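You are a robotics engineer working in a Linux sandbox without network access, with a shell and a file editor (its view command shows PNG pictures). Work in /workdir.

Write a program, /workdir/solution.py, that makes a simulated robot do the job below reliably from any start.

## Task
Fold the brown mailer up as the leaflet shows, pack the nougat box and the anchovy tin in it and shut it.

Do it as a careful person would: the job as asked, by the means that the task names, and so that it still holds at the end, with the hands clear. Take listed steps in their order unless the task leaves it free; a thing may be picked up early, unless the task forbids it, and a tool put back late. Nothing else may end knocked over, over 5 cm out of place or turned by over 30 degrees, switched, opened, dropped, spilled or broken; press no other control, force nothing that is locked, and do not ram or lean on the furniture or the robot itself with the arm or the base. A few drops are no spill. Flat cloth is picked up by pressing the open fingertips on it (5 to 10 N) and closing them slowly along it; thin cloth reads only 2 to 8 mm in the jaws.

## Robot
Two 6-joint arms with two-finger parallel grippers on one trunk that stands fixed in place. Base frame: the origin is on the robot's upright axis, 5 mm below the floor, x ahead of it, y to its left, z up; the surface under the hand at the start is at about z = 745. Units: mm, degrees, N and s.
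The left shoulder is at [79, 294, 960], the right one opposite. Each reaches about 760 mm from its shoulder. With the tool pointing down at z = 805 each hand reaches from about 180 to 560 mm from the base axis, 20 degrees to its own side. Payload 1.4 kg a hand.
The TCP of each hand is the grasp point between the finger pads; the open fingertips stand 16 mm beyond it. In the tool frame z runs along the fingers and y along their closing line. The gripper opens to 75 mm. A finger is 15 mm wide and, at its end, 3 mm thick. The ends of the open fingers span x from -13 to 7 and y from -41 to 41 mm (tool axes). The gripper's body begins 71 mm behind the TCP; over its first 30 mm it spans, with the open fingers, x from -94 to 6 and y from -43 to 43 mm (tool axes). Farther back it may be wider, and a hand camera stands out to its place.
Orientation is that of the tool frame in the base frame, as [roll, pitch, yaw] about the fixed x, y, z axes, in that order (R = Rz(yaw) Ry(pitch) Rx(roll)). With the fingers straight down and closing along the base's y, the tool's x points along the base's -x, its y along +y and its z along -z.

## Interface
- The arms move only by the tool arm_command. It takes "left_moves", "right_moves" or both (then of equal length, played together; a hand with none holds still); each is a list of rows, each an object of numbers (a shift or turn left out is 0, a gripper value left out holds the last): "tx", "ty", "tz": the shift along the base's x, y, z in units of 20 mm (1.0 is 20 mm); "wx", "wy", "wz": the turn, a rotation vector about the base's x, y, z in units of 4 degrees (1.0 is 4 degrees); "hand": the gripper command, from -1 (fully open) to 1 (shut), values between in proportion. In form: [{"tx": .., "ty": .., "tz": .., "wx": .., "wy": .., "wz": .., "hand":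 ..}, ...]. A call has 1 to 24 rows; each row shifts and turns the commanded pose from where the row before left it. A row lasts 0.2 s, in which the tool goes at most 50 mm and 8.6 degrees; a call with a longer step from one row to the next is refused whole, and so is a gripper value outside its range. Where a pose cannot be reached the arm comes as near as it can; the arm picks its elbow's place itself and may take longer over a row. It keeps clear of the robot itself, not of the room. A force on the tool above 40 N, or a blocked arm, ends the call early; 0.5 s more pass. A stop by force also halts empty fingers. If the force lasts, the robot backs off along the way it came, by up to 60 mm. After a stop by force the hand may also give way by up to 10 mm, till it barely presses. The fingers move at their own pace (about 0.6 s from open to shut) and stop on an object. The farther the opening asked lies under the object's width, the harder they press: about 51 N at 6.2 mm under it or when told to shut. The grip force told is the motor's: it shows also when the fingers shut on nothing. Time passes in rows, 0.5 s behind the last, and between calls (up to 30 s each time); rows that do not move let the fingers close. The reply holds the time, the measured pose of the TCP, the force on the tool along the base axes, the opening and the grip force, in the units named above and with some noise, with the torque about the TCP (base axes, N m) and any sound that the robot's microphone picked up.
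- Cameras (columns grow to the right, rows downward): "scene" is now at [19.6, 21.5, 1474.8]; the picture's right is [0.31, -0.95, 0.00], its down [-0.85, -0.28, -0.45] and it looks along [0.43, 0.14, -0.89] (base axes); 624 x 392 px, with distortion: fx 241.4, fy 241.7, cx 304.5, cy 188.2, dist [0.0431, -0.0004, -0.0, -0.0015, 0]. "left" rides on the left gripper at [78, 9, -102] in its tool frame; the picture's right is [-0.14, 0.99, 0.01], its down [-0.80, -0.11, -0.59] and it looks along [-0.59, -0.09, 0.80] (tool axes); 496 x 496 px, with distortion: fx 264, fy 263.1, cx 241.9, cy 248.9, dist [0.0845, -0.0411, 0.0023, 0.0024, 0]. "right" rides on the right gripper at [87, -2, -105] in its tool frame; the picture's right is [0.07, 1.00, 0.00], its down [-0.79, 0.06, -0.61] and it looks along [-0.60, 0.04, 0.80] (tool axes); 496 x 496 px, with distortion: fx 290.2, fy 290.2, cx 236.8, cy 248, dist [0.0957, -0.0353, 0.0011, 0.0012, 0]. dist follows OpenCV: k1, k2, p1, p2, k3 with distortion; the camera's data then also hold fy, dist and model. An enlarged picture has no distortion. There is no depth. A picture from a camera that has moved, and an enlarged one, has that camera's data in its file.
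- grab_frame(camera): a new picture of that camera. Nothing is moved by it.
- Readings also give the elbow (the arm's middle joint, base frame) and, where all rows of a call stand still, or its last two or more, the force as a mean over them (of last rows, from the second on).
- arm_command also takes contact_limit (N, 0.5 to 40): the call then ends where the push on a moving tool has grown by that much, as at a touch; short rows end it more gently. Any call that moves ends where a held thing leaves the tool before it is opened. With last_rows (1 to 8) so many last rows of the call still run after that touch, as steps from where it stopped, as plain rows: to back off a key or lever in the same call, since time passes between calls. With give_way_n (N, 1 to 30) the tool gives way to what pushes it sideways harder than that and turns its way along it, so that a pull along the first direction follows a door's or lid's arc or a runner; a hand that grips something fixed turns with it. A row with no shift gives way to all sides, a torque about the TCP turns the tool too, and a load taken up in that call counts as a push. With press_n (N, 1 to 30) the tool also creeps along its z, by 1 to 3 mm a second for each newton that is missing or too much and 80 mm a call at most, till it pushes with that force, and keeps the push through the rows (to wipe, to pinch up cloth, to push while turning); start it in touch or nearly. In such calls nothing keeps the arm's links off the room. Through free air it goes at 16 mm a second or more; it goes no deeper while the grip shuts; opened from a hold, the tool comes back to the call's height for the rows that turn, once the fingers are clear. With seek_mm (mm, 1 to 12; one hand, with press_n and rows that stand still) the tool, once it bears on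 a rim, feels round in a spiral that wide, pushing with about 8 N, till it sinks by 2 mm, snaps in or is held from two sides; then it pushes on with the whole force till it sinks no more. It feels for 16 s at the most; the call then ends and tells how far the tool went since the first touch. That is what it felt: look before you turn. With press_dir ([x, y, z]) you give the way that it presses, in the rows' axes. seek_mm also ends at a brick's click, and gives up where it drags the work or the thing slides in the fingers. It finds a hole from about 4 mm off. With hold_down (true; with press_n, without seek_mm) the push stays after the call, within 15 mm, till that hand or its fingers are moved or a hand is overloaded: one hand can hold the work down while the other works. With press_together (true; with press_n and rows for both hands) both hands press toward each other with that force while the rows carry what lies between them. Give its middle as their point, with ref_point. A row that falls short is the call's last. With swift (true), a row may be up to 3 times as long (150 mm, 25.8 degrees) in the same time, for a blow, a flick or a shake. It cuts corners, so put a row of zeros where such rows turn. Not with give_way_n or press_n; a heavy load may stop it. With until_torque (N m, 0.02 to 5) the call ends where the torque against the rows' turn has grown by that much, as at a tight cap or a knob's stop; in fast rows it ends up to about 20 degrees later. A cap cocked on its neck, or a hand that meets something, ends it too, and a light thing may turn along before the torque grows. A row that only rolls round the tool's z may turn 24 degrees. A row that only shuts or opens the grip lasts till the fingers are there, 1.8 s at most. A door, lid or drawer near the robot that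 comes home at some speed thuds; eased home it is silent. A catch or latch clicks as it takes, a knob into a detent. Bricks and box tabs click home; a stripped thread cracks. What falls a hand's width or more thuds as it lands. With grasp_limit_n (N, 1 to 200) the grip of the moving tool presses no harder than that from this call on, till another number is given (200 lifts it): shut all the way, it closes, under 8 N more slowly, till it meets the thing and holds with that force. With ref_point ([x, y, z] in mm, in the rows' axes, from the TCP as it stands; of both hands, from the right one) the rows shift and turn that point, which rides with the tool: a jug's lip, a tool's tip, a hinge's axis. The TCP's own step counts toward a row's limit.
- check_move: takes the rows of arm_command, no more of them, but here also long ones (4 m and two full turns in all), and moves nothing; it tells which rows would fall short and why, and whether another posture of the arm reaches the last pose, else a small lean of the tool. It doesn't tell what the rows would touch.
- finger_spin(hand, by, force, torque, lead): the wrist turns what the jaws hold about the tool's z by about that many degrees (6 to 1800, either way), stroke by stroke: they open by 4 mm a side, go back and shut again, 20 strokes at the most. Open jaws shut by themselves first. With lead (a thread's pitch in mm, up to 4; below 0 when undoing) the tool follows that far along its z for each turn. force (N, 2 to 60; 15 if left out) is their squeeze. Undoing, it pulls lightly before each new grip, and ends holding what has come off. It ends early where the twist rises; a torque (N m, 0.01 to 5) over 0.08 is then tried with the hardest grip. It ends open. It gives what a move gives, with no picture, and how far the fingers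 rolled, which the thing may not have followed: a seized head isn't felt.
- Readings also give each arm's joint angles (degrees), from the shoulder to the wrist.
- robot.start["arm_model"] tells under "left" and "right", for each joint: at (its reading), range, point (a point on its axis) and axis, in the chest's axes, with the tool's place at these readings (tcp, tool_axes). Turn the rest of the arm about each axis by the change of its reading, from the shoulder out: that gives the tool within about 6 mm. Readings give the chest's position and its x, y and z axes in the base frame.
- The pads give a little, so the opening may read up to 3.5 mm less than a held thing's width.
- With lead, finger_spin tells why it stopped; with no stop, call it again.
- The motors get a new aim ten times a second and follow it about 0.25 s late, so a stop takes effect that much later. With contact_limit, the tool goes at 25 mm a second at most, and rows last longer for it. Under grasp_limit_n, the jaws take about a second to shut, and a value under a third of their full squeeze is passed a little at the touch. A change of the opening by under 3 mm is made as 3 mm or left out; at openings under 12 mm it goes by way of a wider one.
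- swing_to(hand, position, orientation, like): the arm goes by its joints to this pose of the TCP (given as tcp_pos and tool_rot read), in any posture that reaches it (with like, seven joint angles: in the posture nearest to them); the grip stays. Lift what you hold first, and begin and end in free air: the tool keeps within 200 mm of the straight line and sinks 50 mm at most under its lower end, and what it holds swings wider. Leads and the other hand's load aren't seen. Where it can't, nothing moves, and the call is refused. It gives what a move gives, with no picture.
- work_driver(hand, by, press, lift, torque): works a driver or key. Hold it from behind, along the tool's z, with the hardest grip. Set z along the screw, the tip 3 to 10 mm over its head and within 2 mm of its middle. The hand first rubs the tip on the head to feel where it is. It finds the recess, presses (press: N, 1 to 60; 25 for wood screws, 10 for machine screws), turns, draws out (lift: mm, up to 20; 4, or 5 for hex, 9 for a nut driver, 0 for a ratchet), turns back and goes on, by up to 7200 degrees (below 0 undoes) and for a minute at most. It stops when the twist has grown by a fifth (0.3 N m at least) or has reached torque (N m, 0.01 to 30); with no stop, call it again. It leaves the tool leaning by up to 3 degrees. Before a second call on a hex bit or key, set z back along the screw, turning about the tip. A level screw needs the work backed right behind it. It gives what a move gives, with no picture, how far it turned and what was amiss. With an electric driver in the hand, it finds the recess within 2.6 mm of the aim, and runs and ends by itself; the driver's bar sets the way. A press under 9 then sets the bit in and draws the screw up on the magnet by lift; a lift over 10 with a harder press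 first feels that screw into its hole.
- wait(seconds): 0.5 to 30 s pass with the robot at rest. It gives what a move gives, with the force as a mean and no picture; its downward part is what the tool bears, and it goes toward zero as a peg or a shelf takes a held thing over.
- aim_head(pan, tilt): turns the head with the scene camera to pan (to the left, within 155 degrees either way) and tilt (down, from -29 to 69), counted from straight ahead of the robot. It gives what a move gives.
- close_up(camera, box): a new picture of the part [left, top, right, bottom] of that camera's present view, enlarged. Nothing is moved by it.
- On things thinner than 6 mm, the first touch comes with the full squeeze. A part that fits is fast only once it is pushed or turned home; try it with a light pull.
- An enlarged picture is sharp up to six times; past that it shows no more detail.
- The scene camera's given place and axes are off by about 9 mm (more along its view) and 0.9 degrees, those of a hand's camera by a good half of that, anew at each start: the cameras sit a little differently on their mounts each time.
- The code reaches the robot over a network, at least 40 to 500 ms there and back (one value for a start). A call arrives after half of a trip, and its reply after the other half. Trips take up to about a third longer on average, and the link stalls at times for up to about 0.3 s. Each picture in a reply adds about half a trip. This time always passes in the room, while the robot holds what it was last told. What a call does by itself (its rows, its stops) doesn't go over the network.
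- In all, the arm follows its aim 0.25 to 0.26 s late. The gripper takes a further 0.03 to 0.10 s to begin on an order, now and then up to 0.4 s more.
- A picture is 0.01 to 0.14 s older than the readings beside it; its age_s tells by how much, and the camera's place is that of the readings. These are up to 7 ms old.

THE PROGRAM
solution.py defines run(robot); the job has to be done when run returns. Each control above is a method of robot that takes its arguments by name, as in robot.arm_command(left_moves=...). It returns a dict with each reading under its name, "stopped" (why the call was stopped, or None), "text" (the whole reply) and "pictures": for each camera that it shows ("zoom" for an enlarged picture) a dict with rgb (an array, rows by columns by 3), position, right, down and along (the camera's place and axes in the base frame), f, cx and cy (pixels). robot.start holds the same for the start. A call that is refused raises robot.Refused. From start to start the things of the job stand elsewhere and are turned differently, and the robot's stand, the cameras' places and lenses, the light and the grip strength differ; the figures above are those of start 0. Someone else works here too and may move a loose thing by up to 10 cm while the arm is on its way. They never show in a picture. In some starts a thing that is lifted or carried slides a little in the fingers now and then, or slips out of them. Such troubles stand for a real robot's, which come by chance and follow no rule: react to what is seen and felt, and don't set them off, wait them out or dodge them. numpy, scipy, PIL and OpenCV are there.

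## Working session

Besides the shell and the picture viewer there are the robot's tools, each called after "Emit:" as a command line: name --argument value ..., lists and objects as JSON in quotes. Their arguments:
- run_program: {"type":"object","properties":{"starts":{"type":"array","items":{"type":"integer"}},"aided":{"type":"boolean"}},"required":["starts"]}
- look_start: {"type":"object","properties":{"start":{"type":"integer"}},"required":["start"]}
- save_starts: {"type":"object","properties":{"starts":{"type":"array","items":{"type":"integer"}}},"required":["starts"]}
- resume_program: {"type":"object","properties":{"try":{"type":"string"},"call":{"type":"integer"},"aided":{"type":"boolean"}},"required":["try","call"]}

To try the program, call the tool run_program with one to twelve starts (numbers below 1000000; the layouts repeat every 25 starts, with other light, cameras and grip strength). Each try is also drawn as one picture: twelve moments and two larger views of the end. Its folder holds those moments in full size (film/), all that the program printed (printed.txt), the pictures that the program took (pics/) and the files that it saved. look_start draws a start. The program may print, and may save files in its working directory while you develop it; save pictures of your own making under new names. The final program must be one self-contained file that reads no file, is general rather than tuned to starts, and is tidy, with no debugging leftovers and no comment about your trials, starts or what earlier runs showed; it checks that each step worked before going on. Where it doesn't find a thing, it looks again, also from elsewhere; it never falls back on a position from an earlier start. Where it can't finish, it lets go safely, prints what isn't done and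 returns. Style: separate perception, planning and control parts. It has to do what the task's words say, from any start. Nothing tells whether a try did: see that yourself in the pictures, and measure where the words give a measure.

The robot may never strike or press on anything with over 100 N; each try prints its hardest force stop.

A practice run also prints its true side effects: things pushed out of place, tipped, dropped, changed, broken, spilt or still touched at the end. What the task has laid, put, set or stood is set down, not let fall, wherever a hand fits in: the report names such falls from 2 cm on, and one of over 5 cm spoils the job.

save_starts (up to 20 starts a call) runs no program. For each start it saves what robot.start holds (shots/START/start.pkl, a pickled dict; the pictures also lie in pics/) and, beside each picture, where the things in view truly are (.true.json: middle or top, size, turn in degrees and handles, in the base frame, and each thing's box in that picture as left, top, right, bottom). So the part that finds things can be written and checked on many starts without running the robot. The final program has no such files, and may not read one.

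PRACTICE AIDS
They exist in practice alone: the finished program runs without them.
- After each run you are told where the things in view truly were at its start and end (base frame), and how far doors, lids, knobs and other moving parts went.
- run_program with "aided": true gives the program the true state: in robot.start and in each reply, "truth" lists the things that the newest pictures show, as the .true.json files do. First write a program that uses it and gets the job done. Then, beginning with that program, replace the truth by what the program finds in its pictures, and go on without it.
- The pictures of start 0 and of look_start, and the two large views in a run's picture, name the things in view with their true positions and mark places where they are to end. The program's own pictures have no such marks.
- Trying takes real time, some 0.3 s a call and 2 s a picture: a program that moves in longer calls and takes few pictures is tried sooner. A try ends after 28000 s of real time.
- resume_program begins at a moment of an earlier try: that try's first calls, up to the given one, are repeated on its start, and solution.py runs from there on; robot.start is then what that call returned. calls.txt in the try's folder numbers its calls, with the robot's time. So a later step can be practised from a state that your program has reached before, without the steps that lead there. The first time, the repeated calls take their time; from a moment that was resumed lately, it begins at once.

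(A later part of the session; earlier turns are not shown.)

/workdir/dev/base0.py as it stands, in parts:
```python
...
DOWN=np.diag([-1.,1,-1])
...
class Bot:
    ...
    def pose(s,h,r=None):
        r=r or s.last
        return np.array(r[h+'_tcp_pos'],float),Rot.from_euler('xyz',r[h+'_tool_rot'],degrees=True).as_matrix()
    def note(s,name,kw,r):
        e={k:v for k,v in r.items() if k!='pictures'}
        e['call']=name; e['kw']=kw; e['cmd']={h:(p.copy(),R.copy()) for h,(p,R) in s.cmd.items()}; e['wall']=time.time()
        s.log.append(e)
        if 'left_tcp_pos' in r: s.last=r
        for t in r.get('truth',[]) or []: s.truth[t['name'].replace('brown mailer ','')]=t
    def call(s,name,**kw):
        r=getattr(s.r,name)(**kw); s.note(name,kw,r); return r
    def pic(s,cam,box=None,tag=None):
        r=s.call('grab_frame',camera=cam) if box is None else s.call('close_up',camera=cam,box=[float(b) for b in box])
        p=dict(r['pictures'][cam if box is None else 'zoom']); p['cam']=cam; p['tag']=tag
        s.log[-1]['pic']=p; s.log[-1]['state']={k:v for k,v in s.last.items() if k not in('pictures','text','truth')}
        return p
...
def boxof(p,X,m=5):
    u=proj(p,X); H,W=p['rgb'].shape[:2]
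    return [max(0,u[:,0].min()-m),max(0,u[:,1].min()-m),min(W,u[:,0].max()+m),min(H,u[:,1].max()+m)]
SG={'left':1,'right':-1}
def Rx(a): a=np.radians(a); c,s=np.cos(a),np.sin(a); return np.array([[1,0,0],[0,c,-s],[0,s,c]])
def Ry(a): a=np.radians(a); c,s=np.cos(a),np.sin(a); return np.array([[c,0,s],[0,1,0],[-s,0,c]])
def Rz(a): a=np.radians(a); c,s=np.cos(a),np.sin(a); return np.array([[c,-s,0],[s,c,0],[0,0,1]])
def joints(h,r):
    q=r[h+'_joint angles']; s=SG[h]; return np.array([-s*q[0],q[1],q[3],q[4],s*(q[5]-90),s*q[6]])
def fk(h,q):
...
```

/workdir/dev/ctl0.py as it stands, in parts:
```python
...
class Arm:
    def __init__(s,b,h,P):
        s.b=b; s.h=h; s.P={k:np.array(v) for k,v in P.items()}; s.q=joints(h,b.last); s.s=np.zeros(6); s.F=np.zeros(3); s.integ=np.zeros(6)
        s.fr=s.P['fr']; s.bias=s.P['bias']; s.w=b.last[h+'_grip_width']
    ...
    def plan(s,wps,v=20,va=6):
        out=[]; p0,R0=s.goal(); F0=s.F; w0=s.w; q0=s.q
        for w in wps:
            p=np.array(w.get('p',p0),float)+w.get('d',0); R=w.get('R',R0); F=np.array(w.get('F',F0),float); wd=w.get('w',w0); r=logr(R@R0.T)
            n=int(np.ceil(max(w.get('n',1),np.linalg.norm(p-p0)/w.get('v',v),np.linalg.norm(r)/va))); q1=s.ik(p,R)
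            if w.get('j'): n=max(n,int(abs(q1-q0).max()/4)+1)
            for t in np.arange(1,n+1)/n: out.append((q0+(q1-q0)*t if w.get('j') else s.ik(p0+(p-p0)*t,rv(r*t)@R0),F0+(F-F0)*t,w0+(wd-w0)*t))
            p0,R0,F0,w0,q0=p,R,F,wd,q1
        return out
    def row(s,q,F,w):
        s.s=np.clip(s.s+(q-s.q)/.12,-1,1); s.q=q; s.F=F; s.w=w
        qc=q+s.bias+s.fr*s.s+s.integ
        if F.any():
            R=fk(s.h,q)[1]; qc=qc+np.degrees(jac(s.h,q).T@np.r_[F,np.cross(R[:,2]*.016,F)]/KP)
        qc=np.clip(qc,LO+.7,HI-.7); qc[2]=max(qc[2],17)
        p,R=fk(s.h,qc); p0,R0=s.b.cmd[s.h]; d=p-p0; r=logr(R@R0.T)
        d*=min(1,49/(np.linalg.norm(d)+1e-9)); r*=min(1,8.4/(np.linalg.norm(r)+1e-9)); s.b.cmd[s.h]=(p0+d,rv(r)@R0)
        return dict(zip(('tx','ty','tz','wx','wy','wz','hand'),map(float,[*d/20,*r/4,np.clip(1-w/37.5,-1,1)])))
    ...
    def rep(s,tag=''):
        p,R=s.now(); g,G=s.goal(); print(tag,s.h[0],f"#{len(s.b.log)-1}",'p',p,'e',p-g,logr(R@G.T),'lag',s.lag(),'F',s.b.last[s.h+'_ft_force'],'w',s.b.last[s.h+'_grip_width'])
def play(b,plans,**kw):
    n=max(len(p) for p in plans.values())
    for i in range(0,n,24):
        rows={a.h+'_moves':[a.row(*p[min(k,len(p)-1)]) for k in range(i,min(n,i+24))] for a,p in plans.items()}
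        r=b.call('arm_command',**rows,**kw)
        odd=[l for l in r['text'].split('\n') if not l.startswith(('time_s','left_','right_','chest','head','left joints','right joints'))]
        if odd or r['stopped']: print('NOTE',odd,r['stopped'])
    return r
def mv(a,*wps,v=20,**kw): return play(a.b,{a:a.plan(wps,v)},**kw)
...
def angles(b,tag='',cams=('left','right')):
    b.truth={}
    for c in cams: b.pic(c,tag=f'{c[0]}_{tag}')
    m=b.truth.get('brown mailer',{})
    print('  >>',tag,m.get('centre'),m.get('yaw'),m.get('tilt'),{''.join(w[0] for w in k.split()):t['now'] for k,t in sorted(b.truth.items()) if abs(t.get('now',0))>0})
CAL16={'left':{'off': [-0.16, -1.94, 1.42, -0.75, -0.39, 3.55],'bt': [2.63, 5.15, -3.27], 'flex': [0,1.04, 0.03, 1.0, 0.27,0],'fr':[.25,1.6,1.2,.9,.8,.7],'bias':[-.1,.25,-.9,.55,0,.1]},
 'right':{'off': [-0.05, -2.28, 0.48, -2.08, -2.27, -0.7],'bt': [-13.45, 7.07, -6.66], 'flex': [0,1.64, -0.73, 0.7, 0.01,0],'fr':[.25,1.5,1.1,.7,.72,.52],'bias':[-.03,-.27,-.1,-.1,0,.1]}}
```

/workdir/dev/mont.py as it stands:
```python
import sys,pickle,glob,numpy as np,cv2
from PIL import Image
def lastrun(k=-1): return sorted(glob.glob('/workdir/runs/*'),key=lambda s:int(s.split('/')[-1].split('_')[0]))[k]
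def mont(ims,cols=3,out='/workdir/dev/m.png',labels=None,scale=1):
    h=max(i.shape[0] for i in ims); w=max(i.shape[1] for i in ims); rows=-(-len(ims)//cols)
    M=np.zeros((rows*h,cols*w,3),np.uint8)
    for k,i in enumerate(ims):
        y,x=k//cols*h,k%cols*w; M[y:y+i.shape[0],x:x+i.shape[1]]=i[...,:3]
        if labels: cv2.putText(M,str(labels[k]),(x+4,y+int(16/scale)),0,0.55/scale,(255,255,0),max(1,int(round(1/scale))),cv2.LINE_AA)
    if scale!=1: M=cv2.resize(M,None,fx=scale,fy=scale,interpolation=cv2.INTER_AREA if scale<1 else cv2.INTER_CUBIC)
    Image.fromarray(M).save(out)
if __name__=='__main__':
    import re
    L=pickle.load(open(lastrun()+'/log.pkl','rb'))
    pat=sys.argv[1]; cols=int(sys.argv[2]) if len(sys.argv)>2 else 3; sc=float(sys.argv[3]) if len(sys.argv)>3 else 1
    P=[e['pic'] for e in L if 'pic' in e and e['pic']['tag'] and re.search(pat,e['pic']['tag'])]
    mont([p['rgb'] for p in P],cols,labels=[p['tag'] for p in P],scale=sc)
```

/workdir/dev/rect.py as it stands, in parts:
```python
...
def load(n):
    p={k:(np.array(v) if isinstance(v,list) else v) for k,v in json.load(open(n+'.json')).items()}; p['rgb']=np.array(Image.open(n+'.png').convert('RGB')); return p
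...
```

View /workdir/dev/m.png

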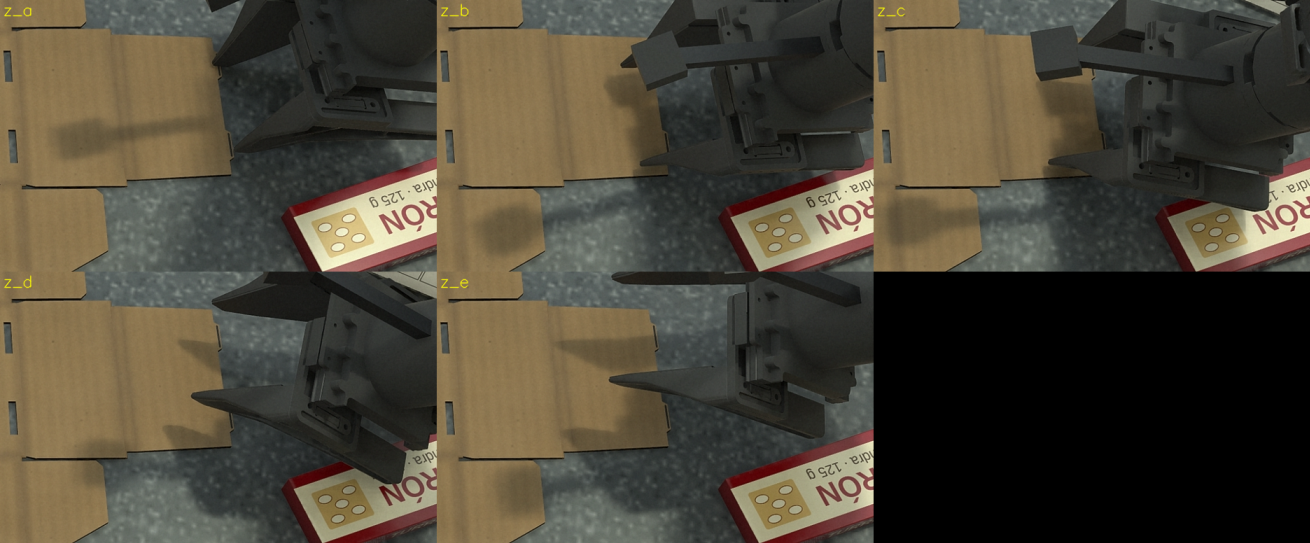

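```bash
cd /workdir; cat dev/exp/e5.py; cut -c1-175 runs/008_start16/out.txt | head -50; cat dev/exp/e6.py | head -24; cut -c1-175 runs/009_start16/out.txt | head -24
```

```text
def go(b):
    L,R=Arm(b,'left',CAL16['left']),Arm(b,'right',CAL16['right']); T=734.8; TR=731.3
    b.call('aim_head',pan=0,tilt=62); sc=b.pic('scene')
    def shot(tag): b.pic('scene',boxof(sc,[[450,150,T],[250,-160,T]]),tag='s_'+tag); angles(b,tag,['left'])
    Rt=Rz(80)@DOWN
    play(b,{L:L.plan([dict(p=[370,130,T+60],R=Rz(-20)@DOWN,w=0,j=1)],35),R:R.plan([dict(p=[255,-55,T+60],R=Rt,w=0,j=1)],35)})
    mv(L,dict(p=[370,130,T+3],v=10),dict(F=[0,0,-25],n=3))
    def arc(a,r): a=np.radians(a); return np.array([331-r*np.cos(a),-55,TR+r*np.sin(a)])
    def rad(a): a=np.radians(a); return np.array([np.cos(a),0,-np.sin(a)])
    mv(L,dict(F=[0,0,0],n=2),dict(p=[370,130,T+20]),dict(p=[360,110,T+20],w=70,R=DOWN),{},{},dict(p=[360,110,T+3],v=5),dict(F=[0,0,-25],n=3))
    mv(R,dict(p=[255,-55,TR],v=10),dict(F=[0,0,-2]),dict(p=arc(0,64),v=3),dict(F=[6,0,-2],n=5),{}); R.rep('push'); shot('p')
    mv(R,*[dict(p=arc(a,64),F=6*rad(a)) for a in range(0,21,2)]); R.rep(); shot('20')
    mv(R,*[dict(p=arc(a,64),F=6*rad(a)) for a in range(22,46,2)]); R.rep(); shot('44')
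    mv(R,dict(F=[0,0,0],n=3),dict(d=[-30,0,0],v=10)); shot('rel')
    for A in (70,95,120,150):
        mv(R,dict(p=[250,-55,TR+80]),dict(p=[250,-55,TR+3]),dict(p=arc(3,50),v=5),*[dict(p=arc(a,50)) for a in range(5,A+1,5)]); R.rep(); shot(f'f{A}')
        mv(R,*[dict(p=arc(a,50+(A-a)/2)) for a in range(A,A-61,-10)]); shot('rel')
        b.call('wait',seconds=6); angles(b,'wait',['left'])
push r #6 p [269.4 -56.3 732.8] e [ 2.4 -1.3  1.5] [-0.3  0.1  0.3] lag [-0.9  1.  -1.6 -6.3 -3.9  1.5] F [-5.8, -3.5, 3.4] w 0.0
  >> p [385.0, -4.0, 736.0] -90.0 0 {'lwt': 0.5}
 r #9 p [306.9 -38.7 758.1] e [36.1 16.3  4.9] [ 3.4 -7.2  0.3] lag [-0.3 -1.5 -0.9  0.6 -0.4  0.6] F [-0.8, -0.2, -2.3] w 0.0
  >> 20 [385.0, -4.0, 736.0] -89.0 0 {'fw': 0.6, 'lwt': 0.5}
 r #12 p [313.8 -43.1 775.5] e [28.8 11.9 -0.3] [ 2.5 -6.1  0.6] lag [-0.4 -1.3 -1.2  1.   0.6  0.4] F [-1.0, 0.2, -1.4] w 0.0
  >> 44 [385.0, -4.0, 736.0] -89.0 0 {'fw': 0.6, 'lwt': 0.5}
  >> rel [385.0, -4.0, 736.0] -89.0 0 {'fw': 0.6, 'lwt': 0.5}
NOTE ['right hand out of reach, approached as far as the arm can: row 1 (row 1: the arm would meet the other arm; short by 5.0 mm and 1.0 degrees)'] None
 r #19 p [301.3 -50.9 774.4] e [-12.6   4.1  -3.9] [1.2 0.7 0.3] lag [-1.4  2.2 -3.8  2.6 -0.6  1.5] F [-2.2, -1.3, -0.4] w 0.0
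  >> f70 [385.0, -4.0, 736.0] -89.0 0 {'fw': 1.1, 'lwt': 0.5}
  >> rel [385.0, -4.0, 736.0] -89.0 0 {'fw': 1.1, 'lwt': 0.5}
  >> wait [385.0, -4.0, 736.0] -89.0 0 {'fw': 1.1, 'lwt': 0.5}
NOTE ['right hand out of reach, approached as far as the arm can: row 6 (row 6: the arm would meet the other arm; short by 4.0 mm and 0.0 degrees)'] None
 r #28 p [304.  -49.5 780.3] e [-31.4   5.5  -0.8] [ 1.6 -0.3  0.3] lag [-3.6  5.8 -9.2  5.3 -0.2  3.7] F [-3.7, -3.6, 1.2] w 0.0
  >> f95 [385.0, -4.0, 736.0] -89.0 0 {'fw': 1.1, 'lwt': 0.5}
  >> rel [385.0, -4.0, 736.0] -89.0 0 {'fw': 1.1, 'lwt': 0.5}
  >> wait [385.0, -4.0, 736.0] -89.0 0 {'fw': 1.1, 'lwt': 0.5}
NOTE ['right hand out of reach, approached as far as the arm can: row 9 (row 9: the arm would meet the other arm; short by 4.0 mm and 0.0 degrees)'] None
 r #37 p [303.  -48.8 780.5] e [-53.    6.2   5.9] [ 1.7 -0.1  0.2] lag [ -5.6   9.4 -13.9   6.3  -0.4   5.8] F [-4.2, -2.3, 1.4] w 0.0
  >> f120 [385.0, -4.0, 736.0] -89.0 0 {'fw': 1.1, 'lwt': 0.5}
  >> rel [385.0, -4.0, 736.0] -89.0 0 {'fw': 1.1, 'lwt': 0.5}
  >> wait [385.0, -4.0, 736.0] -89.0 0 {'fw': 1.1, 'lwt': 0.5}
NOTE ["right hand out of reach, approached as far as the arm can: row 5 (row 5: the arm would meet the robot's body; short by 5.0 mm and 0.0 degrees)"] None
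 r #46 p [259.7 -60.5 748.3] e [-114.6   -5.5   -8. ] [-1.1  2.2 -0.4] lag [-11.   13.2 -26.3   9.9  -0.3  11.7] F [-2.6, -2.9, 1.1] w 0.0
  >> f150 [385.0, -4.0, 736.0] -89.0 0 {'fw': 1.1, 'lwt': 0.5}
  >> rel [385.0, -4.0, 736.0] -89.0 0 {'fw': 1.1, 'lwt': 0.5}
  >> wait [385.0, -4.0, 736.0] -89.0 0 {'fw': 1.1, 'lwt': 0.5}
def go(b):
    L,R=Arm(b,'left',CAL16['left']),Arm(b,'right',CAL16['right']); T=734.8; TR=731.3
    b.call('aim_head',pan=0,tilt=62); sc=b.pic('scene')
    def shot(tag): angles(b,tag,['right'])
    Rt=Rx(15)@Ry(-20)@Rz(88)@DOWN; RL=Rx(-35)@Rz(-20)@DOWN; o=-Rt@[0,-3,0]*0
    play(b,{L:L.plan([dict(p=[365,50,T+60],R=RL,w=0,j=1)],35),R:R.plan([dict(p=[258,-55,T+60],R=Rt,w=0,j=1)],35)})
    mv(L,dict(p=[365,50,T+3],v=10),dict(F=[0,0,-28],n=3)); L.rep()
    def arc(a,r): a=np.radians(a); return np.array([331-r*np.cos(a),-55,TR+r*np.sin(a)])
    def rad(a): a=np.radians(a); return np.array([np.cos(a),0,-np.sin(a)])
    mv(R,dict(p=[258,-55,TR],v=10),dict(F=[0,0,-4]),{}); R.rep('dn'); TR=R.now()[0][2]
    mv(R,dict(p=arc(0,63),v=3),dict(F=[9,0,-3],n=5),{}); R.rep('push'); shot('p')
    for a in range(3,46,5):
        mv(R,dict(p=arc(a,63),F=9*rad(a),n=4)); R.rep(); shot(str(a))
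        if b.truth['front wall']['now']<a/4 and a>6: break
    mv(R,dict(F=[0,0,0],n=3),dict(d=[-25,0,0],v=10)); shot('rel')
    mv(R,dict(d=[0,0,50]))
    # side flap
    Rt=Rx(30)@DOWN; o=Rt@[0,35+1,0]; TR=731.3
    def arc(a,r): a=np.radians(a); return o+[385,-97-r*np.cos(a),TR+r*np.sin(a)]
    def rad(a): a=np.radians(a); return np.array([0,np.cos(a),-np.sin(a)])
    mv(R,dict(p=arc(0,140)+[0,0,40],R=Rt,w=70),dict(p=arc(0,140),v=8),dict(F=[0,0,-2]),dict(p=arc(0,126),v=3),dict(F=[0,6,-2],n=4),{})
    for a in range(4,41,6):
        mv(R,dict(p=arc(a,124),F=5*rad(a),n=4)); R.rep(); shot('s'+str(a))
    mv(R,dict(F=[0,0,0],n=3),dict(d=[0,-45,0],v=10)); shot('rel')
 l #4 p [353.4  56.5 729.4] e [-11.6   6.5  -8.4] [1.7 3.  0.4] lag [-0.4  8.1  3.9  1.4 13.9 -3.2] F [-0.5, 1.2, 30.3] w 0.0
dn r #5 p [254.8 -63.3 734. ] e [-3.2 -8.3  2.7] [-2.1 -0.2 -0.1] lag [-0.2  3.   1.2 -2.   1.6  0.3] F [-4.4, -2.1, 14.9] w 0.0
push r #6 p [279.4 -56.8 735.9] e [11.4 -1.8  1.9] [-0.6 -1.4 -0.9] lag [-0.7  0.5 -1.4 -5.9 -4.5  1.8] F [-7.1, -1.7, 3.2] w 0.0
  >> p [390.0, -2.0, 736.0] -86.0 0 {'row': 0.2}
 r #8 p [315.1 -36.3 767.4] e [47.  18.7 30.2] [ 3.7 -9.8 -2.1] lag [-0.2 -1.2 -0.5 -1.  -0.9  0.4] F [-1.1, 0.5, -3.2] w 0.0
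  >> 3 [390.0, -2.0, 736.0] -86.0 0 {'rbe': 0.1, 'row': 0.2}
 r #10 p [316.4 -35.2 771.7] e [47.8 19.8 29. ] [  4.1 -10.4  -2.1] lag [-0.3 -1.4 -0.7  0.8 -0.4  0.3] F [0.0, 1.4, -2.6] w 0.0
  >> 8 [390.0, -2.0, 736.0] -86.0 0 {'rbe': 0.1, 'row': 0.2}
  >> rel [390.0, -2.0, 736.0] -86.0 0 {'row': 0.2}
 r #17 p [ 384.3 -190.8  757.4] e [-0.7 -1.3 -0.6] [-0.  -0.5  0.1] lag [ 1.5 -1.4 -1.2  1.   4.8 -1.8] F [-1.0, -4.3, -2.1] w 70.3
  >> s4 [390.0, -2.0, 736.0] -86.0 0 {'rbe': 0.1, 'riw': 1.2, 'row': 1.8, 'rwt': 1.4}
 r #19 p [ 384.8 -188.8  771.9] e [-0.2 -0.9  1. ] [-0.1 -0.2  0. ] lag [ 1.5 -1.2 -1.4  0.2  4.5 -1.5] F [-0.8, -4.4, -1.8] w 70.3
  >> s10 [390.0, -2.0, 736.0] -86.0 0 {'rbe': 0.1, 'riw': 5.2, 'row': 4.1, 'rwt': 5.5}
 r #21 p [ 385.9 -170.   788.2] e [ 0.9 15.   4.7] [ 3.3 -0.4  0.7] lag [ 0.4 -1.6 -1.   0.8  0.7 -0.9] F [-0.7, -0.3, -2.2] w 70.0
  >> s16 [390.0, -2.0, 736.0] -86.0 0 {'rbe': 0.1, 'riw': 0.3, 'rwt': 0.1}
 r #23 p [ 386.7 -167.6  798.7] e [ 1.7 13.2  2.9] [ 3.4 -0.2  0.7] lag [ 0.6 -2.  -0.6  0.4  0.1 -1.1] F [0.2, 0.2, -1.8] w 70.0
  >> s22 [390.0, -2.0, 736.0] -86.0 0 {'rbe': 0.1, 'riw': 0.3, 'rwt': 0.1}
 r #25 p [ 386.8 -160.5  812.2] e [ 1.8 14.9  4.7] [ 3.3 -0.4  0.6] lag [ 0.3 -1.5 -0.8  0.5 -0.5 -0.5] F [-0.6, -1.0, -1.5] w 70.0
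  >> s28 [390.0, -2.0, 736.0] -86.0 0 {'rbe': 0.1, 'riw': 0.3, 'rwt': 0.1}
 r #27 p [ 385.7 -155.9  820.6] e [ 0.7 12.7  1.9] [ 3.  -0.2  0.8] lag [ 0.4 -1.7 -0.9  0.5 -1.  -0.7] F [0.2, -0.6, -3.5] w 70.0
  >> s34 [390.0, -2.0, 736.0] -86.0 0 {'rbe': 0.1, 'riw': 0.3, 'rwt': 0.1}
 r #29 p [ 387.5 -151.   829.3] e [2.5 9.8 0.3] [ 2.1 -0.6  0.8] lag [ 0.5 -1.7 -0.6  0.4 -1.  -0.9] F [-0.7, -0.8, -1.8] w 70.0
  >> s40 [390.0, -2.0, 736.0] -86.0 0 {'rbe': 0.1, 'riw': 0.3, 'rwt': 0.1}
  >> rel [390.0, -2.0, 736.0] -86.0 0 {'rbe': 0.1, 'riw': 0.3, 'rwt': 0.1}
```

```bash
cd /workdir; python3 - <<'E'
s=open('dev/ctl0.py').read()
s=s.replace("s.F=np.zeros(3)","s.F=np.zeros(6)").replace("F=np.array(w.get('F',F0),float);","F=np.r_[np.array(w.get('F',F0),float),0,0,0][:6];").replace("np.r_[F,np.cross(R[:,2]*.016,F)]","np.r_[F[:3],F[3:]+np.cross(R[:,2]*.016,F[:3])]")
open('dev/ctl0.py','w').write(s)
E
cat > dev/exp/e10.py <<'E'
def go(b):
    for h in CAL16: CAL16[h]['fr']=[.36,1.2,.85,.65,.65,.53]; CAL16[h]['bias']=[0,-.2,-.2,0,0,0]
    b.call('aim_head',pan=0,tilt=62); sc=b.pic('scene')
    for h in SG:
        p=np.array([300,SG[h]*250,900.]); b.cmd[h]=(p,DOWN); r=b.call('swing_to',hand=h,position=list(p),orientation=[180,0,180])
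    L,R=Arm(b,'left',CAL16['left']),Arm(b,'right',CAL16['right']); T=734.8; TR=732
    def shot(tag,z=False):
        angles(b,tag,['left'])
        if z: b.pic('left',boxof(b.log[-1]['pic'],np.array([[250,-40,730],[380,-40,810]])),'z_'+tag)
    R0=Rx(-8)@Rz(-90)@DOWN
    def at(a,w,fa=0,fb=0,dz=0,x=336):
        Rt=Ry(a)@R0; o=Rt[:,1]*w/2
        return dict(p=np.array([x,-45,TR+3+dz])-o,R=Rt,F=np.r_[0,0,-fa-fb,np.cross(o/1000,[0,0,fb-fa])])
    play(b,{L:L.plan([dict(p=[300,230,T+70],R=Rx(-60)@Rz(80)@DOWN,w=74,j=1)],35),R:R.plan([dict(at(-2.5,75,dz=40),w=75,j=1)],35)}); R.rep()
    mv(R,dict(at(-2.5,75),v=8),dict(at(-2.5,75,18,4),n=3),{}); R.rep(); shot('dn',1)
    mv(R,dict(at(-2.5,67,18,3),w=0),dict(n=4),grasp_limit_n=10); R.rep(); shot('pinch',1)
    for a in (8,20,35,50):
        a0=-2.5 if a==8 else pa; pa=a
        mv(R,*[at(t,66,16,0) for t in np.linspace(a0,a,7)[1:]]); R.rep(); shot(f'a{a}',1)
    mv(R,dict(at(50,75,10),w=75),dict(n=3)); shot('open',1)
E
cat dev/base0.py dev/ctl0.py dev/exp/e10.py > solution.py
```

```text
(no output)
```

Emit:
run_program --starts '[16]' --aided true

```text
start 16: the program ran to its end; ended at 4 s after 4 calls; force stops 0; side effects: none; picture: runs/017_start16/film.png
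truly, at the start (base frame, mm): brown mailer middle [385.0, -4.0, 736.0], turned -90.0 degrees; nougat box middle [308.0, -323.0, 743.0], turned 109.0 degrees; brown mailer inside top [389.0, -4.0, 738.0], turned -90.0 degrees; anchovy tin middle [465.0, 285.0, 745.0], turned 5.0 degrees; brown mailer right wall top middle [386.0, -162.0, 736.0], turned to -0.0 degrees (shut 90.0, open 0.0); brown mailer right inner wall middle [386.0, -195.0, 736.0], turned to 0.0 degrees (shut 90.0, open 0.0); brown mailer right outer wall middle [385.0, -128.0, 736.0], turned to -0.0 degrees (shut 90.0, open 0.0); brown mailer right front ear middle [302.0, -118.0, 736.0], turned to -0.0 degrees (shut 90.0, open 0.0); brown mailer right back ear middle [468.0, -117.0, 736.0], turned to -0.0 degrees (shut 90.0, open 0.0); brown mailer front wall middle [300.0, -5.0, 736.0], turned to 0.0 degrees (shut 90.0, open 0.0); brown mailer back wall middle [469.0, -4.0, 736.0], turned to -0.0 degrees (shut 90.0, open 0.0); brown mailer right lid wing middle [553.0, -108.0, 736.0], turned to 0.0 degrees (shut 90.0, open 0.0); steel barrel middle [381.0, 660.0, 782.0], turned -66.0 degrees; brown mailer lid middle [552.0, -3.0, 736.0], turned to -0.0 degrees (shut 90.0, open 0.0); mailer leaflet middle [501.0, -462.0, 867.0], turned -118.0 degrees; brown mailer left front ear middle [301.0, 109.0, 736.0], turned to -0.0 degrees (shut 90.0, open 0.0)
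truly, at the end (base frame, mm): brown mailer middle [385.0, -4.0, 736.0], turned -90.0 degrees; nougat box middle [308.0, -323.0, 743.0], turned 109.0 degrees; brown mailer inside top [389.0, -4.0, 738.0], turned -90.0 degrees; anchovy tin middle [465.0, 285.0, 745.0], turned 5.0 degrees; brown mailer right inner wall middle [386.0, -195.0, 736.0], turned to 0.0 degrees (shut 90.0, open 0.0); brown mailer left inner wall middle [384.0, 187.0, 736.0], turned to 0.0 degrees (shut 90.0, open 0.0); brown mailer right wall top middle [386.0, -162.0, 736.0], turned to -0.0 degrees (shut 90.0, open 0.0); brown mailer right front ear middle [302.0, -118.0, 736.0], turned to -0.0 degrees (shut 90.0, open 0.0); brown mailer left wall top middle [384.0, 154.0, 736.0], turned to 0.0 degrees (shut 90.0, open 0.0); brown mailer left front ear middle [301.0, 109.0, 736.0], turned to -0.0 degrees (shut 90.0, open 0.0); brown mailer right outer wall middle [385.0, -128.0, 736.0], turned to -0.0 degrees (shut 90.0, open 0.0); brown mailer left outer wall middle [384.0, 120.0, 736.0], turned to -0.0 degrees (shut 90.0, open 0.0); brown mailer right back ear middle [468.0, -117.0, 736.0], turned to -0.0 degrees (shut 90.0, open 0.0); brown mailer left back ear middle [467.0, 110.0, 736.0], turned to 0.0 degrees (shut 90.0, open 0.0); brown mailer front wall middle [300.0, -5.0, 736.0], turned to 0.0 degrees (shut 90.0, open 0.0); mailer leaflet middle [501.0, -462.0, 867.0], turned -118.0 degrees
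truly, parts that move: brown mailer right wall top turns from 90 (shut) to 0 (open) degrees: -0 at the start, -0 to -0 on the way, -0 at the end; brown mailer right inner wall turns from 90 (shut) to 0 (open) degrees: 0 at the start, 0 to 0 on the way, 0 at the end; brown mailer right outer wall turns from 90 (shut) to 0 (open) degrees: -0 at the start, -0 to -0 on the way, -0 at the end; brown mailer right front ear turns from 90 (shut) to 0 (open) degrees: -0 at the start, -0 to -0 on the way, -0 at the end; brown mailer right back ear turns from 90 (shut) to 0 (open) degrees: -0 at the start, -0 to -0 on the way, -0 at the end; brown mailer front wall turns from 90 (shut) to 0 (open) degrees: 0 at the start, 0 to 0 on the way, 0 at the end; brown mailer back wall turns from 90 (shut) to 0 (open) degrees: -0 at the start, -0 to -0 on the way, -0 at the end; brown mailer right lid wing turns from 90 (shut) to 0 (open) degrees: 0 at the start, 0 to 0 on the way, 0 at the end
Traceback (most recent call last):
  File "solution.py", line 100, in run
    try: go(b)
         ~~^^^
  File "solution.py", line 175, in go
    play(b,{L:L.plan([dict(p=[300,230,T+70],R=Rx(-60)@Rz(80)@DOWN,w=74,j=1)],35),R:R.plan([dict(at(-2.5,75,dz=40),w=75,j=1)],35)}); R.rep()
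                                                                                   ~~~~~~^^^^^^^^^^^^^^^^^^^^^^^^^^^^^^^^^^^^^^^
  File "solution.py", line 124, in plan
    n=int(np.ceil(max(w.get('n',1),np.linalg.norm(p-p0)/w.get('v',v),np.linalg.norm(r)/va))); q1=s.ik(p,R)
                                                                                                 ~~~~^^^^^
  File "solution.py", line 115, in ik
    if np.linalg.norm(s.fk(q)[0]-p)>1 or (q<LO+1.5).any() or (q>HI-1.5).any() or q[2]<18: raise ValueError(f'unreachable {s.h} {p} {q}')
                                                                                          ^^^^^^^^^^^^^^^^^^^^^^^^^^^^^^^^^^^^^^^^^^^^^^
ValueError: unreachable right [298.5 -45.  773.4] [  43.3   28.2  114.4   44.3   -5.3 -133. ]
```

```bash
cd /workdir; cat $(ls -d runs/*|tail -1)/out.txt; python3 dev/mont.py 'z_' 4 0.6
```

```text
Traceback (most recent call last):
  File "/workdir/dev/mont.py", line 17, in <module>
    mont([p['rgb'] for p in P],cols,labels=[p['tag'] for p in P],scale=sc)
    ~~~~^^^^^^^^^^^^^^^^^^^^^^^^^^^^^^^^^^^^^^^^^^^^^^^^^^^^^^^^^^^^^^^^^^
  File "/workdir/dev/mont.py", line 5, in mont
    h=max(i.shape[0] for i in ims); w=max(i.shape[1] for i in ims); rows=-(-len(ims)//cols)
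ValueError: max() iterable argument is empty
```

View /workdir/dev/m.png

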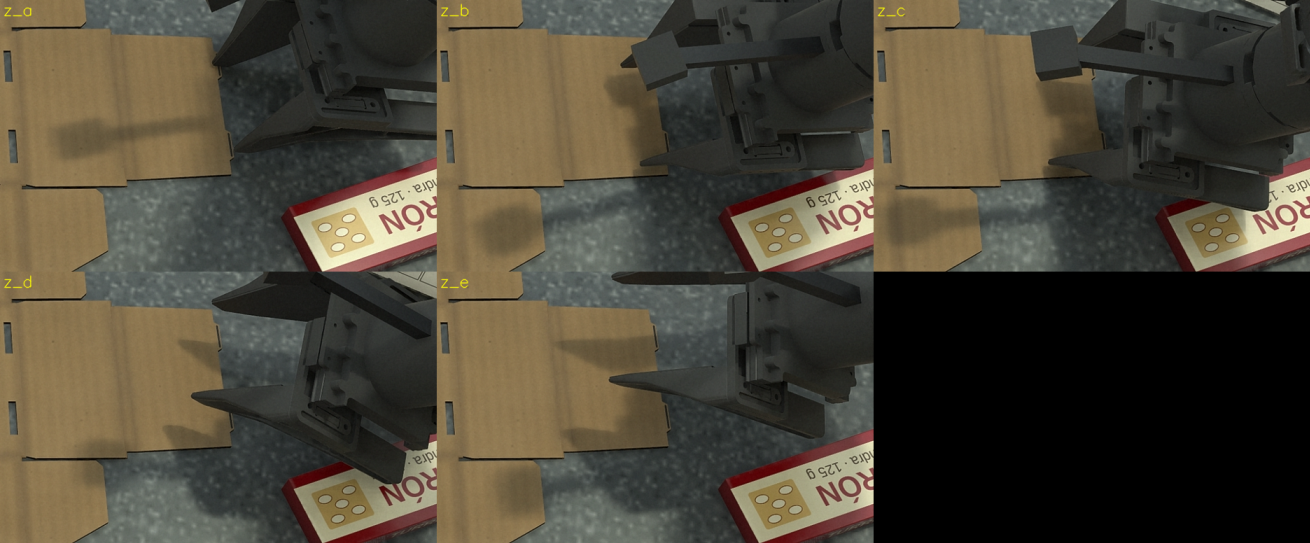

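```bash
cd /workdir; cat > dev/dry.py <<'E'
import sys,pickle,os,copy,numpy as np
from scipy.spatial.transform import Rotation as Rot
class Fake:
    class Refused(Exception): pass
    def __init__(s,S,G): s.start=pickle.load(open(f'/workdir/shots/{S}/start.pkl','rb')); s.s=copy.copy(s.start); s.s['text']=''; s.s['stopped']=None; s.G=G; s.n=0
    def put(s,h,p,R):
        s.s[h+'_tcp_pos']=list(p); s.s[h+'_tool_rot']=list(R.as_euler('xyz',degrees=True)); q=s.G['ik'](h,np.array(p),R.as_matrix()); g=s.G['SG'][h]; s.s[h+'_joint angles']=[-g*q[0],q[1],0,q[2],q[3],90+g*q[4],g*q[5]]
    def arm_command(s,**k):
        for h in('left','right'):
            for r in k.get(h+'_moves',[]):
                s.put(h,np.array(s.s[h+'_tcp_pos'])+[20*r.get(c,0) for c in('tx','ty','tz')],Rot.from_rotvec([4*r.get(c,0) for c in('wx','wy','wz')],degrees=True)*Rot.from_euler('xyz',s.s[h+'_tool_rot'],degrees=True))
        return copy.copy(s.s)
    def swing_to(s,hand,position,orientation,**k): s.put(hand,position,Rot.from_euler('xyz',orientation,degrees=True)); return copy.copy(s.s)
    def close_up(s,camera,box): return dict(pictures={'zoom':s.start['pictures'][camera]},text='')
    def __getattr__(s,n): return lambda **k: copy.copy(s.s)
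G={'__name__':'sol'}; exec(open('/workdir/solution.py').read(),G); os.makedirs('/tmp/dry',exist_ok=True); os.chdir('/tmp/dry'); G['run'](Fake(int(sys.argv[1]),G)); print('dry done')
E
python3 - <<'E'
s=open('/workdir/dev/exp/e10.py').read()
s=s.replace("R0=Rx(-8)@Rz(-90)@DOWN","R0=Rx(10)@Rz(90)@DOWN").replace("o=Rt[:,1]*w/2","o=-Rt[:,1]*w/2").replace("[300,230,T+70]","[300,260,T+70]")
open('/workdir/dev/exp/e10.py','w').write(s)
E
cat dev/base0.py dev/ctl0.py dev/exp/e10.py > solution.py; python3 dev/dry.py 16 2>&1 | tail -2
```

```text
ValueError: unreachable right [310.7 -45.  756.2] [34.1 68.3 56.7 87.5 32.2 61.1]
dry done
```

```bash
cd /workdir; sed -i 's/(8,20,35,50)/(8,20,32,44)/; s/at(50,75,10)/at(44,75,10)/' dev/exp/e10.py; cat dev/base0.py dev/ctl0.py dev/exp/e10.py > solution.py; python3 dev/dry.py 16 2>&1 | tail -2
```

```text
ValueError: unreachable right [310.7 -45.  756.2] [34.1 68.3 56.7 87.5 32.2 61.1]
dry done
```

Emit:
run_program --starts '[16]' --aided true

```text
start 16: the program ran to its end; ended at 19 s after 20 calls; force stops 0; side effects: parcel front is still touched; picture: runs/018_start16/film.png
truly, at the start (base frame, mm): brown mailer middle [385.0, -4.0, 736.0], turned -90.0 degrees; nougat box middle [308.0, -323.0, 743.0], turned 109.0 degrees; brown mailer inside top [389.0, -4.0, 738.0], turned -90.0 degrees; anchovy tin middle [465.0, 285.0, 745.0], turned 5.0 degrees; brown mailer right wall top middle [386.0, -162.0, 736.0], turned to -0.0 degrees (shut 90.0, open 0.0); brown mailer right inner wall middle [386.0, -195.0, 736.0], turned to 0.0 degrees (shut 90.0, open 0.0); brown mailer right outer wall middle [385.0, -128.0, 736.0], turned to -0.0 degrees (shut 90.0, open 0.0); brown mailer right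 front ear middle [302.0, -118.0, 736.0], turned to -0.0 degrees (shut 90.0, open 0.0); brown mailer right back ear middle [468.0, -117.0, 736.0], turned to -0.0 degrees (shut 90.0, open 0.0); brown mailer front wall middle [300.0, -5.0, 736.0], turned to 0.0 degrees (shut 90.0, open 0.0); brown mailer back wall middle [469.0, -4.0, 736.0], turned to -0.0 degrees (shut 90.0, open 0.0); brown mailer right lid wing middle [553.0, -108.0, 736.0], turned to 0.0 degrees (shut 90.0, open 0.0); steel barrel middle [381.0, 660.0, 782.0], turned -66.0 degrees; brown mailer lid middle [552.0, -3.0, 736.0], turned to -0.0 degrees (shut 90.0, open 0.0); mailer leaflet middle [501.0, -462.0, 867.0], turned -118.0 degrees; brown mailer left front ear middle [301.0, 109.0, 736.0], turned to -0.0 degrees (shut 90.0, open 0.0)
truly, at the end (base frame, mm): brown mailer middle [385.0, -4.0, 736.0], turned -90.0 degrees; nougat box middle [308.0, -323.0, 743.0], turned 109.0 degrees; brown mailer inside top [389.0, -4.0, 738.0], turned -90.0 degrees; anchovy tin middle [465.0, 285.0, 745.0], turned 5.0 degrees; brown mailer front wall middle [305.0, -5.0, 753.0], turned to 33.5 degrees (shut 90.0, open 0.0); brown mailer right front ear middle [307.0, -118.0, 752.0], turned to 0.0 degrees (shut 90.0, open 0.0); brown mailer right outer wall middle [385.0, -128.0, 736.0], turned to 0.1 degrees (shut 90.0, open 0.0); brown mailer right wall top middle [385.0, -162.0, 736.0], turned to 0.0 degrees (shut 90.0, open 0.0); brown mailer left inner wall middle [383.0, 187.0, 736.0], turned to -0.0 degrees (shut 90.0, open 0.0); brown mailer left front ear middle [306.0, 109.0, 752.0], turned to 0.0 degrees (shut 90.0, open 0.0); brown mailer right inner wall middle [386.0, -195.0, 736.0], turned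 to 0.0 degrees (shut 90.0, open 0.0); brown mailer back wall middle [469.0, -4.0, 736.0], turned to 0.0 degrees (shut 90.0, open 0.0); brown mailer left wall top middle [384.0, 154.0, 736.0], turned to -0.0 degrees (shut 90.0, open 0.0); brown mailer right back ear middle [468.0, -117.0, 736.0], turned to 0.0 degrees (shut 90.0, open 0.0); brown mailer left outer wall middle [384.0, 120.0, 736.0], turned to 0.1 degrees (shut 90.0, open 0.0); brown mailer left back ear middle [467.0, 110.0, 736.0], turned to 0.1 degrees (shut 90.0, open 0.0)
truly, parts that move: brown mailer right wall top turns from 90 (shut) to 0 (open) degrees: -0 at the start, -0 to -0 on the way, 0 at the end; brown mailer right inner wall turns from 90 (shut) to 0 (open) degrees: 0 at the start, 0 to 0 on the way, 0 at the end; brown mailer right outer wall turns from 90 (shut) to 0 (open) degrees: -0 at the start, -0 to 0.1 on the way, 0.1 at the end; brown mailer right front ear turns from 90 (shut) to 0 (open) degrees: -0 at the start, -0 to -0 on the way, 0 at the end; brown mailer right back ear turns from 90 (shut) to 0 (open) degrees: -0 at the start, -0 to -0 on the way, 0 at the end; brown mailer front wall turns from 90 (shut) to 0 (open) degrees: 0 at the start, 0 to 33.5 on the way, 33.5 at the end; brown mailer back wall turns from 90 (shut) to 0 (open) degrees: -0 at the start, -0 to -0 on the way, 0 at the end; brown mailer right lid wing turns from 90 (shut) to 0 (open) degrees: 0 at the start, 0 to 0 on the way, 0 at the end
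Traceback (most recent call last):
  File "solution.py", line 100, in run
    try: go(b)
         ~~^^^
  File "solution.py", line 180, in go
    mv(R,*[at(t,66,16,0) for t in np.linspace(a0,a,7)[1:]]); R.rep(); shot(f'a{a}',1)
    ~~^^^^^^^^^^^^^^^^^^^^^^^^^^^^^^^^^^^^^^^^^^^^^^^^^^^^^
  File "solution.py", line 149, in mv
    def mv(a,*wps,v=20,**kw): return play(a.b,{a:a.plan(wps,v)},**kw)
                                                 ~~~~~~^^^^^^^
  File "solution.py", line 124, in plan
    n=int(np.ceil(max(w.get('n',1),np.linalg.norm(p-p0)/w.get('v',v),np.linalg.norm(r)/va))); q1=s.ik(p,R)
                                                                                                 ~~~~^^^^^
  File "solution.py", line 115, in ik
    if np.linalg.norm(s.fk(q)[0]-p)>1 or (q<LO+1.5).any() or (q>HI-1.5).any() or q[2]<18: raise ValueError(f'unreachable {s.h} {p} {q}')
                                                                                          ^^^^^^^^^^^^^^^^^^^^^^^^^^^^^^^^^^^^^^^^^^^^^^
ValueError: unreachable right [310.7 -45.  756.2] [34.1 68.3 56.7 87.5 32.2 61.1]
```

```bash
cd /workdir; cat $(ls -d runs/*|tail -1)/out.txt; python3 dev/mont.py 'z_' 4 0.6
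```

```text
 r #5 p [296.8 -45.6 774. ] e [-1.7 -0.6  0.6] [-0.1  0.3 -0.9] lag [ 0.3  1.1 -1.  -1.   0.6  1.5] F [-2.4, -3.0, 1.2] w 75.0
 r #6 p [292.8 -49.9 732.7] e [-5.7 -4.9 -0.6] [-0.7  1.4  0.4] lag [ 0.5  6.4  3.3 -0.5  3.1 -0.3] F [1.9, -1.2, 26.6] w 74.8
  >> dn [385.0, -4.0, 736.0] -90.0 0 {}
 r #9 p [300.2 -48.8 734. ] e [-2.3 -3.8  0.4] [-1.2  1.   0.2] lag [-0.3  5.8  2.6  0.   3.7 -0.1] F [-1.4, -1.3, 24.2] w 63.0
  >> pinch [384.0, -4.0, 736.0] -90.0 0 {}
 r #12 p [300.7 -47.6 739.6] e [-2.6 -2.6  0. ] [-1.5  0.2  0.4] lag [-0.8  4.7  1.5 -2.   2.1  0.9] F [-4.9, -0.4, 17.5] w 59.1
  >> a8 [384.0, -4.0, 736.0] -90.0 0 {'fw': 9.4, 'lbe': 0.1, 'low': 0.1, 'row': 0.1}
 r #15 p [302.8 -47.  746.1] e [-2.1 -2.  -0.2] [-1.3 -0.2  0.7] lag [-0.9  4.9  0.8 -5.3  0.1  1.7] F [-5.0, -1.1, 17.1] w 58.8
  >> a20 [385.0, -4.0, 736.0] -90.0 0 {'fw': 21.3, 'lbe': 0.1, 'low': 0.1, 'row': 0.1}
 r #18 p [306.1 -47.2 751.3] e [-1.9 -2.2 -1.2] [-1.3  0.   0.3] lag [-0.7  4.7  0.4 -9.1 -1.7  2.8] F [-4.9, -3.3, 16.5] w 56.8
  >> a32 [385.0, -4.0, 736.0] -90.0 0 {'fw': 33.5, 'lbe': 0.1, 'low': 0.1, 'row': 0.1}
```

View /workdir/dev/m.png

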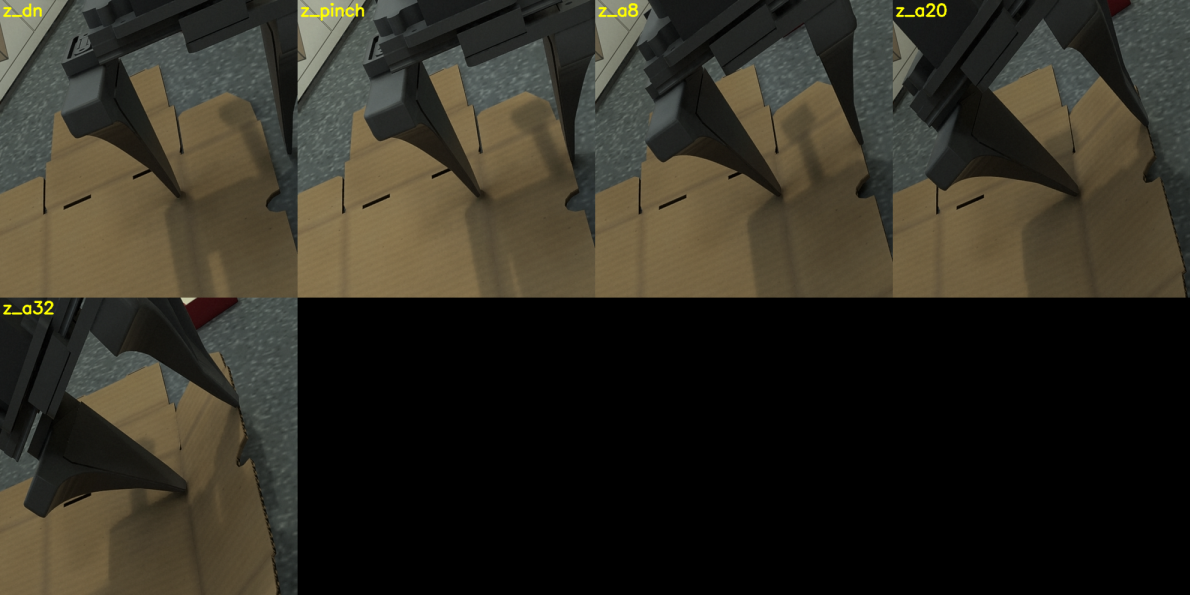

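```bash
cd /workdir; python3 - <<'E'
s=open('/workdir/dev/exp/e10.py').read()
i=s.index("    mv(R,dict(at(-2.5,75),v=8)")
s=s[:i]+'''    mv(R,dict(at(-2.5,75),v=8),dict(at(-2.5,75,18,4),n=3),{})
    def fw(): return b.truth.get('front wall',{}).get('now',30)
    def wrench(): print('   T',b.last['right_torque'],b.last['right_grip_force'])
    for k in range(3):
        w=max(0,61*np.cos(np.radians(fw()))) if k else 63
        if k and fw()>52: break
        mv(R,dict(at(-2.5 if k==0 else 0,w+4,18,3 if k==0 else 0),w=0),dict(n=4),grasp_limit_n=10); R.rep(); shot('pinch')
        mv(R,*[at(t,w,16,0) for t in np.linspace(0,38,12)[1:]]); R.rep(); wrench(); shot(f'k{k}',1)
        mv(R,dict(at(38,w+10,10),w=w+10),dict(n=3),*[at(t,w+10,10,0) for t in np.linspace(38,0,8)[1:]]); shot('open',1)
        b.call('wait',seconds=8); shot('wait')
    for A in (0,15,35):
        mv(R,dict(at(0,3,12),w=0,n=5),dict(n=4)); R.rep(); shot('pinch')
        mv(R,*[at(t,3,12,0) for t in np.linspace(0,A,8)[1:]]); R.rep(); wrench(); shot(f'A{A}',1)
        mv(R,dict(at(A,60,10),w=60,n=4),*[at(t,60,10,0) for t in np.linspace(A,0,8)[1:]]); shot('open')
    b.call('wait',seconds=20); shot('wait',1)
    mv(R,dict(F=[0,0,0]),dict(d=[0,0,90]),dict(p=[270,-45,TR+90],w=0),dict(p=[270,-45,TR+45]))
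    for A in (130,150,170):
        mv(R,*[dict(p=[328-45*np.cos(np.radians(a)),-45,TR+5+45*np.sin(np.radians(a))]) for a in range(60,A+1,10)]); R.rep(); shot(f'p{A}',1)
        mv(R,*[dict(p=[328-45*np.cos(np.radians(a)),-45,TR+5+45*np.sin(np.radians(a))]) for a in range(A,69,-10)],dict(p=[280,-45,TR+45])); shot('rel')
    b.call('wait',seconds=20); shot('wait',1)
'''
open('/workdir/dev/exp/e10.py','w').write(s)
E
cat dev/base0.py dev/ctl0.py dev/exp/e10.py > solution.py; python3 dev/dry.py 16 2>&1 | tail -2
```

```text
dry done
```

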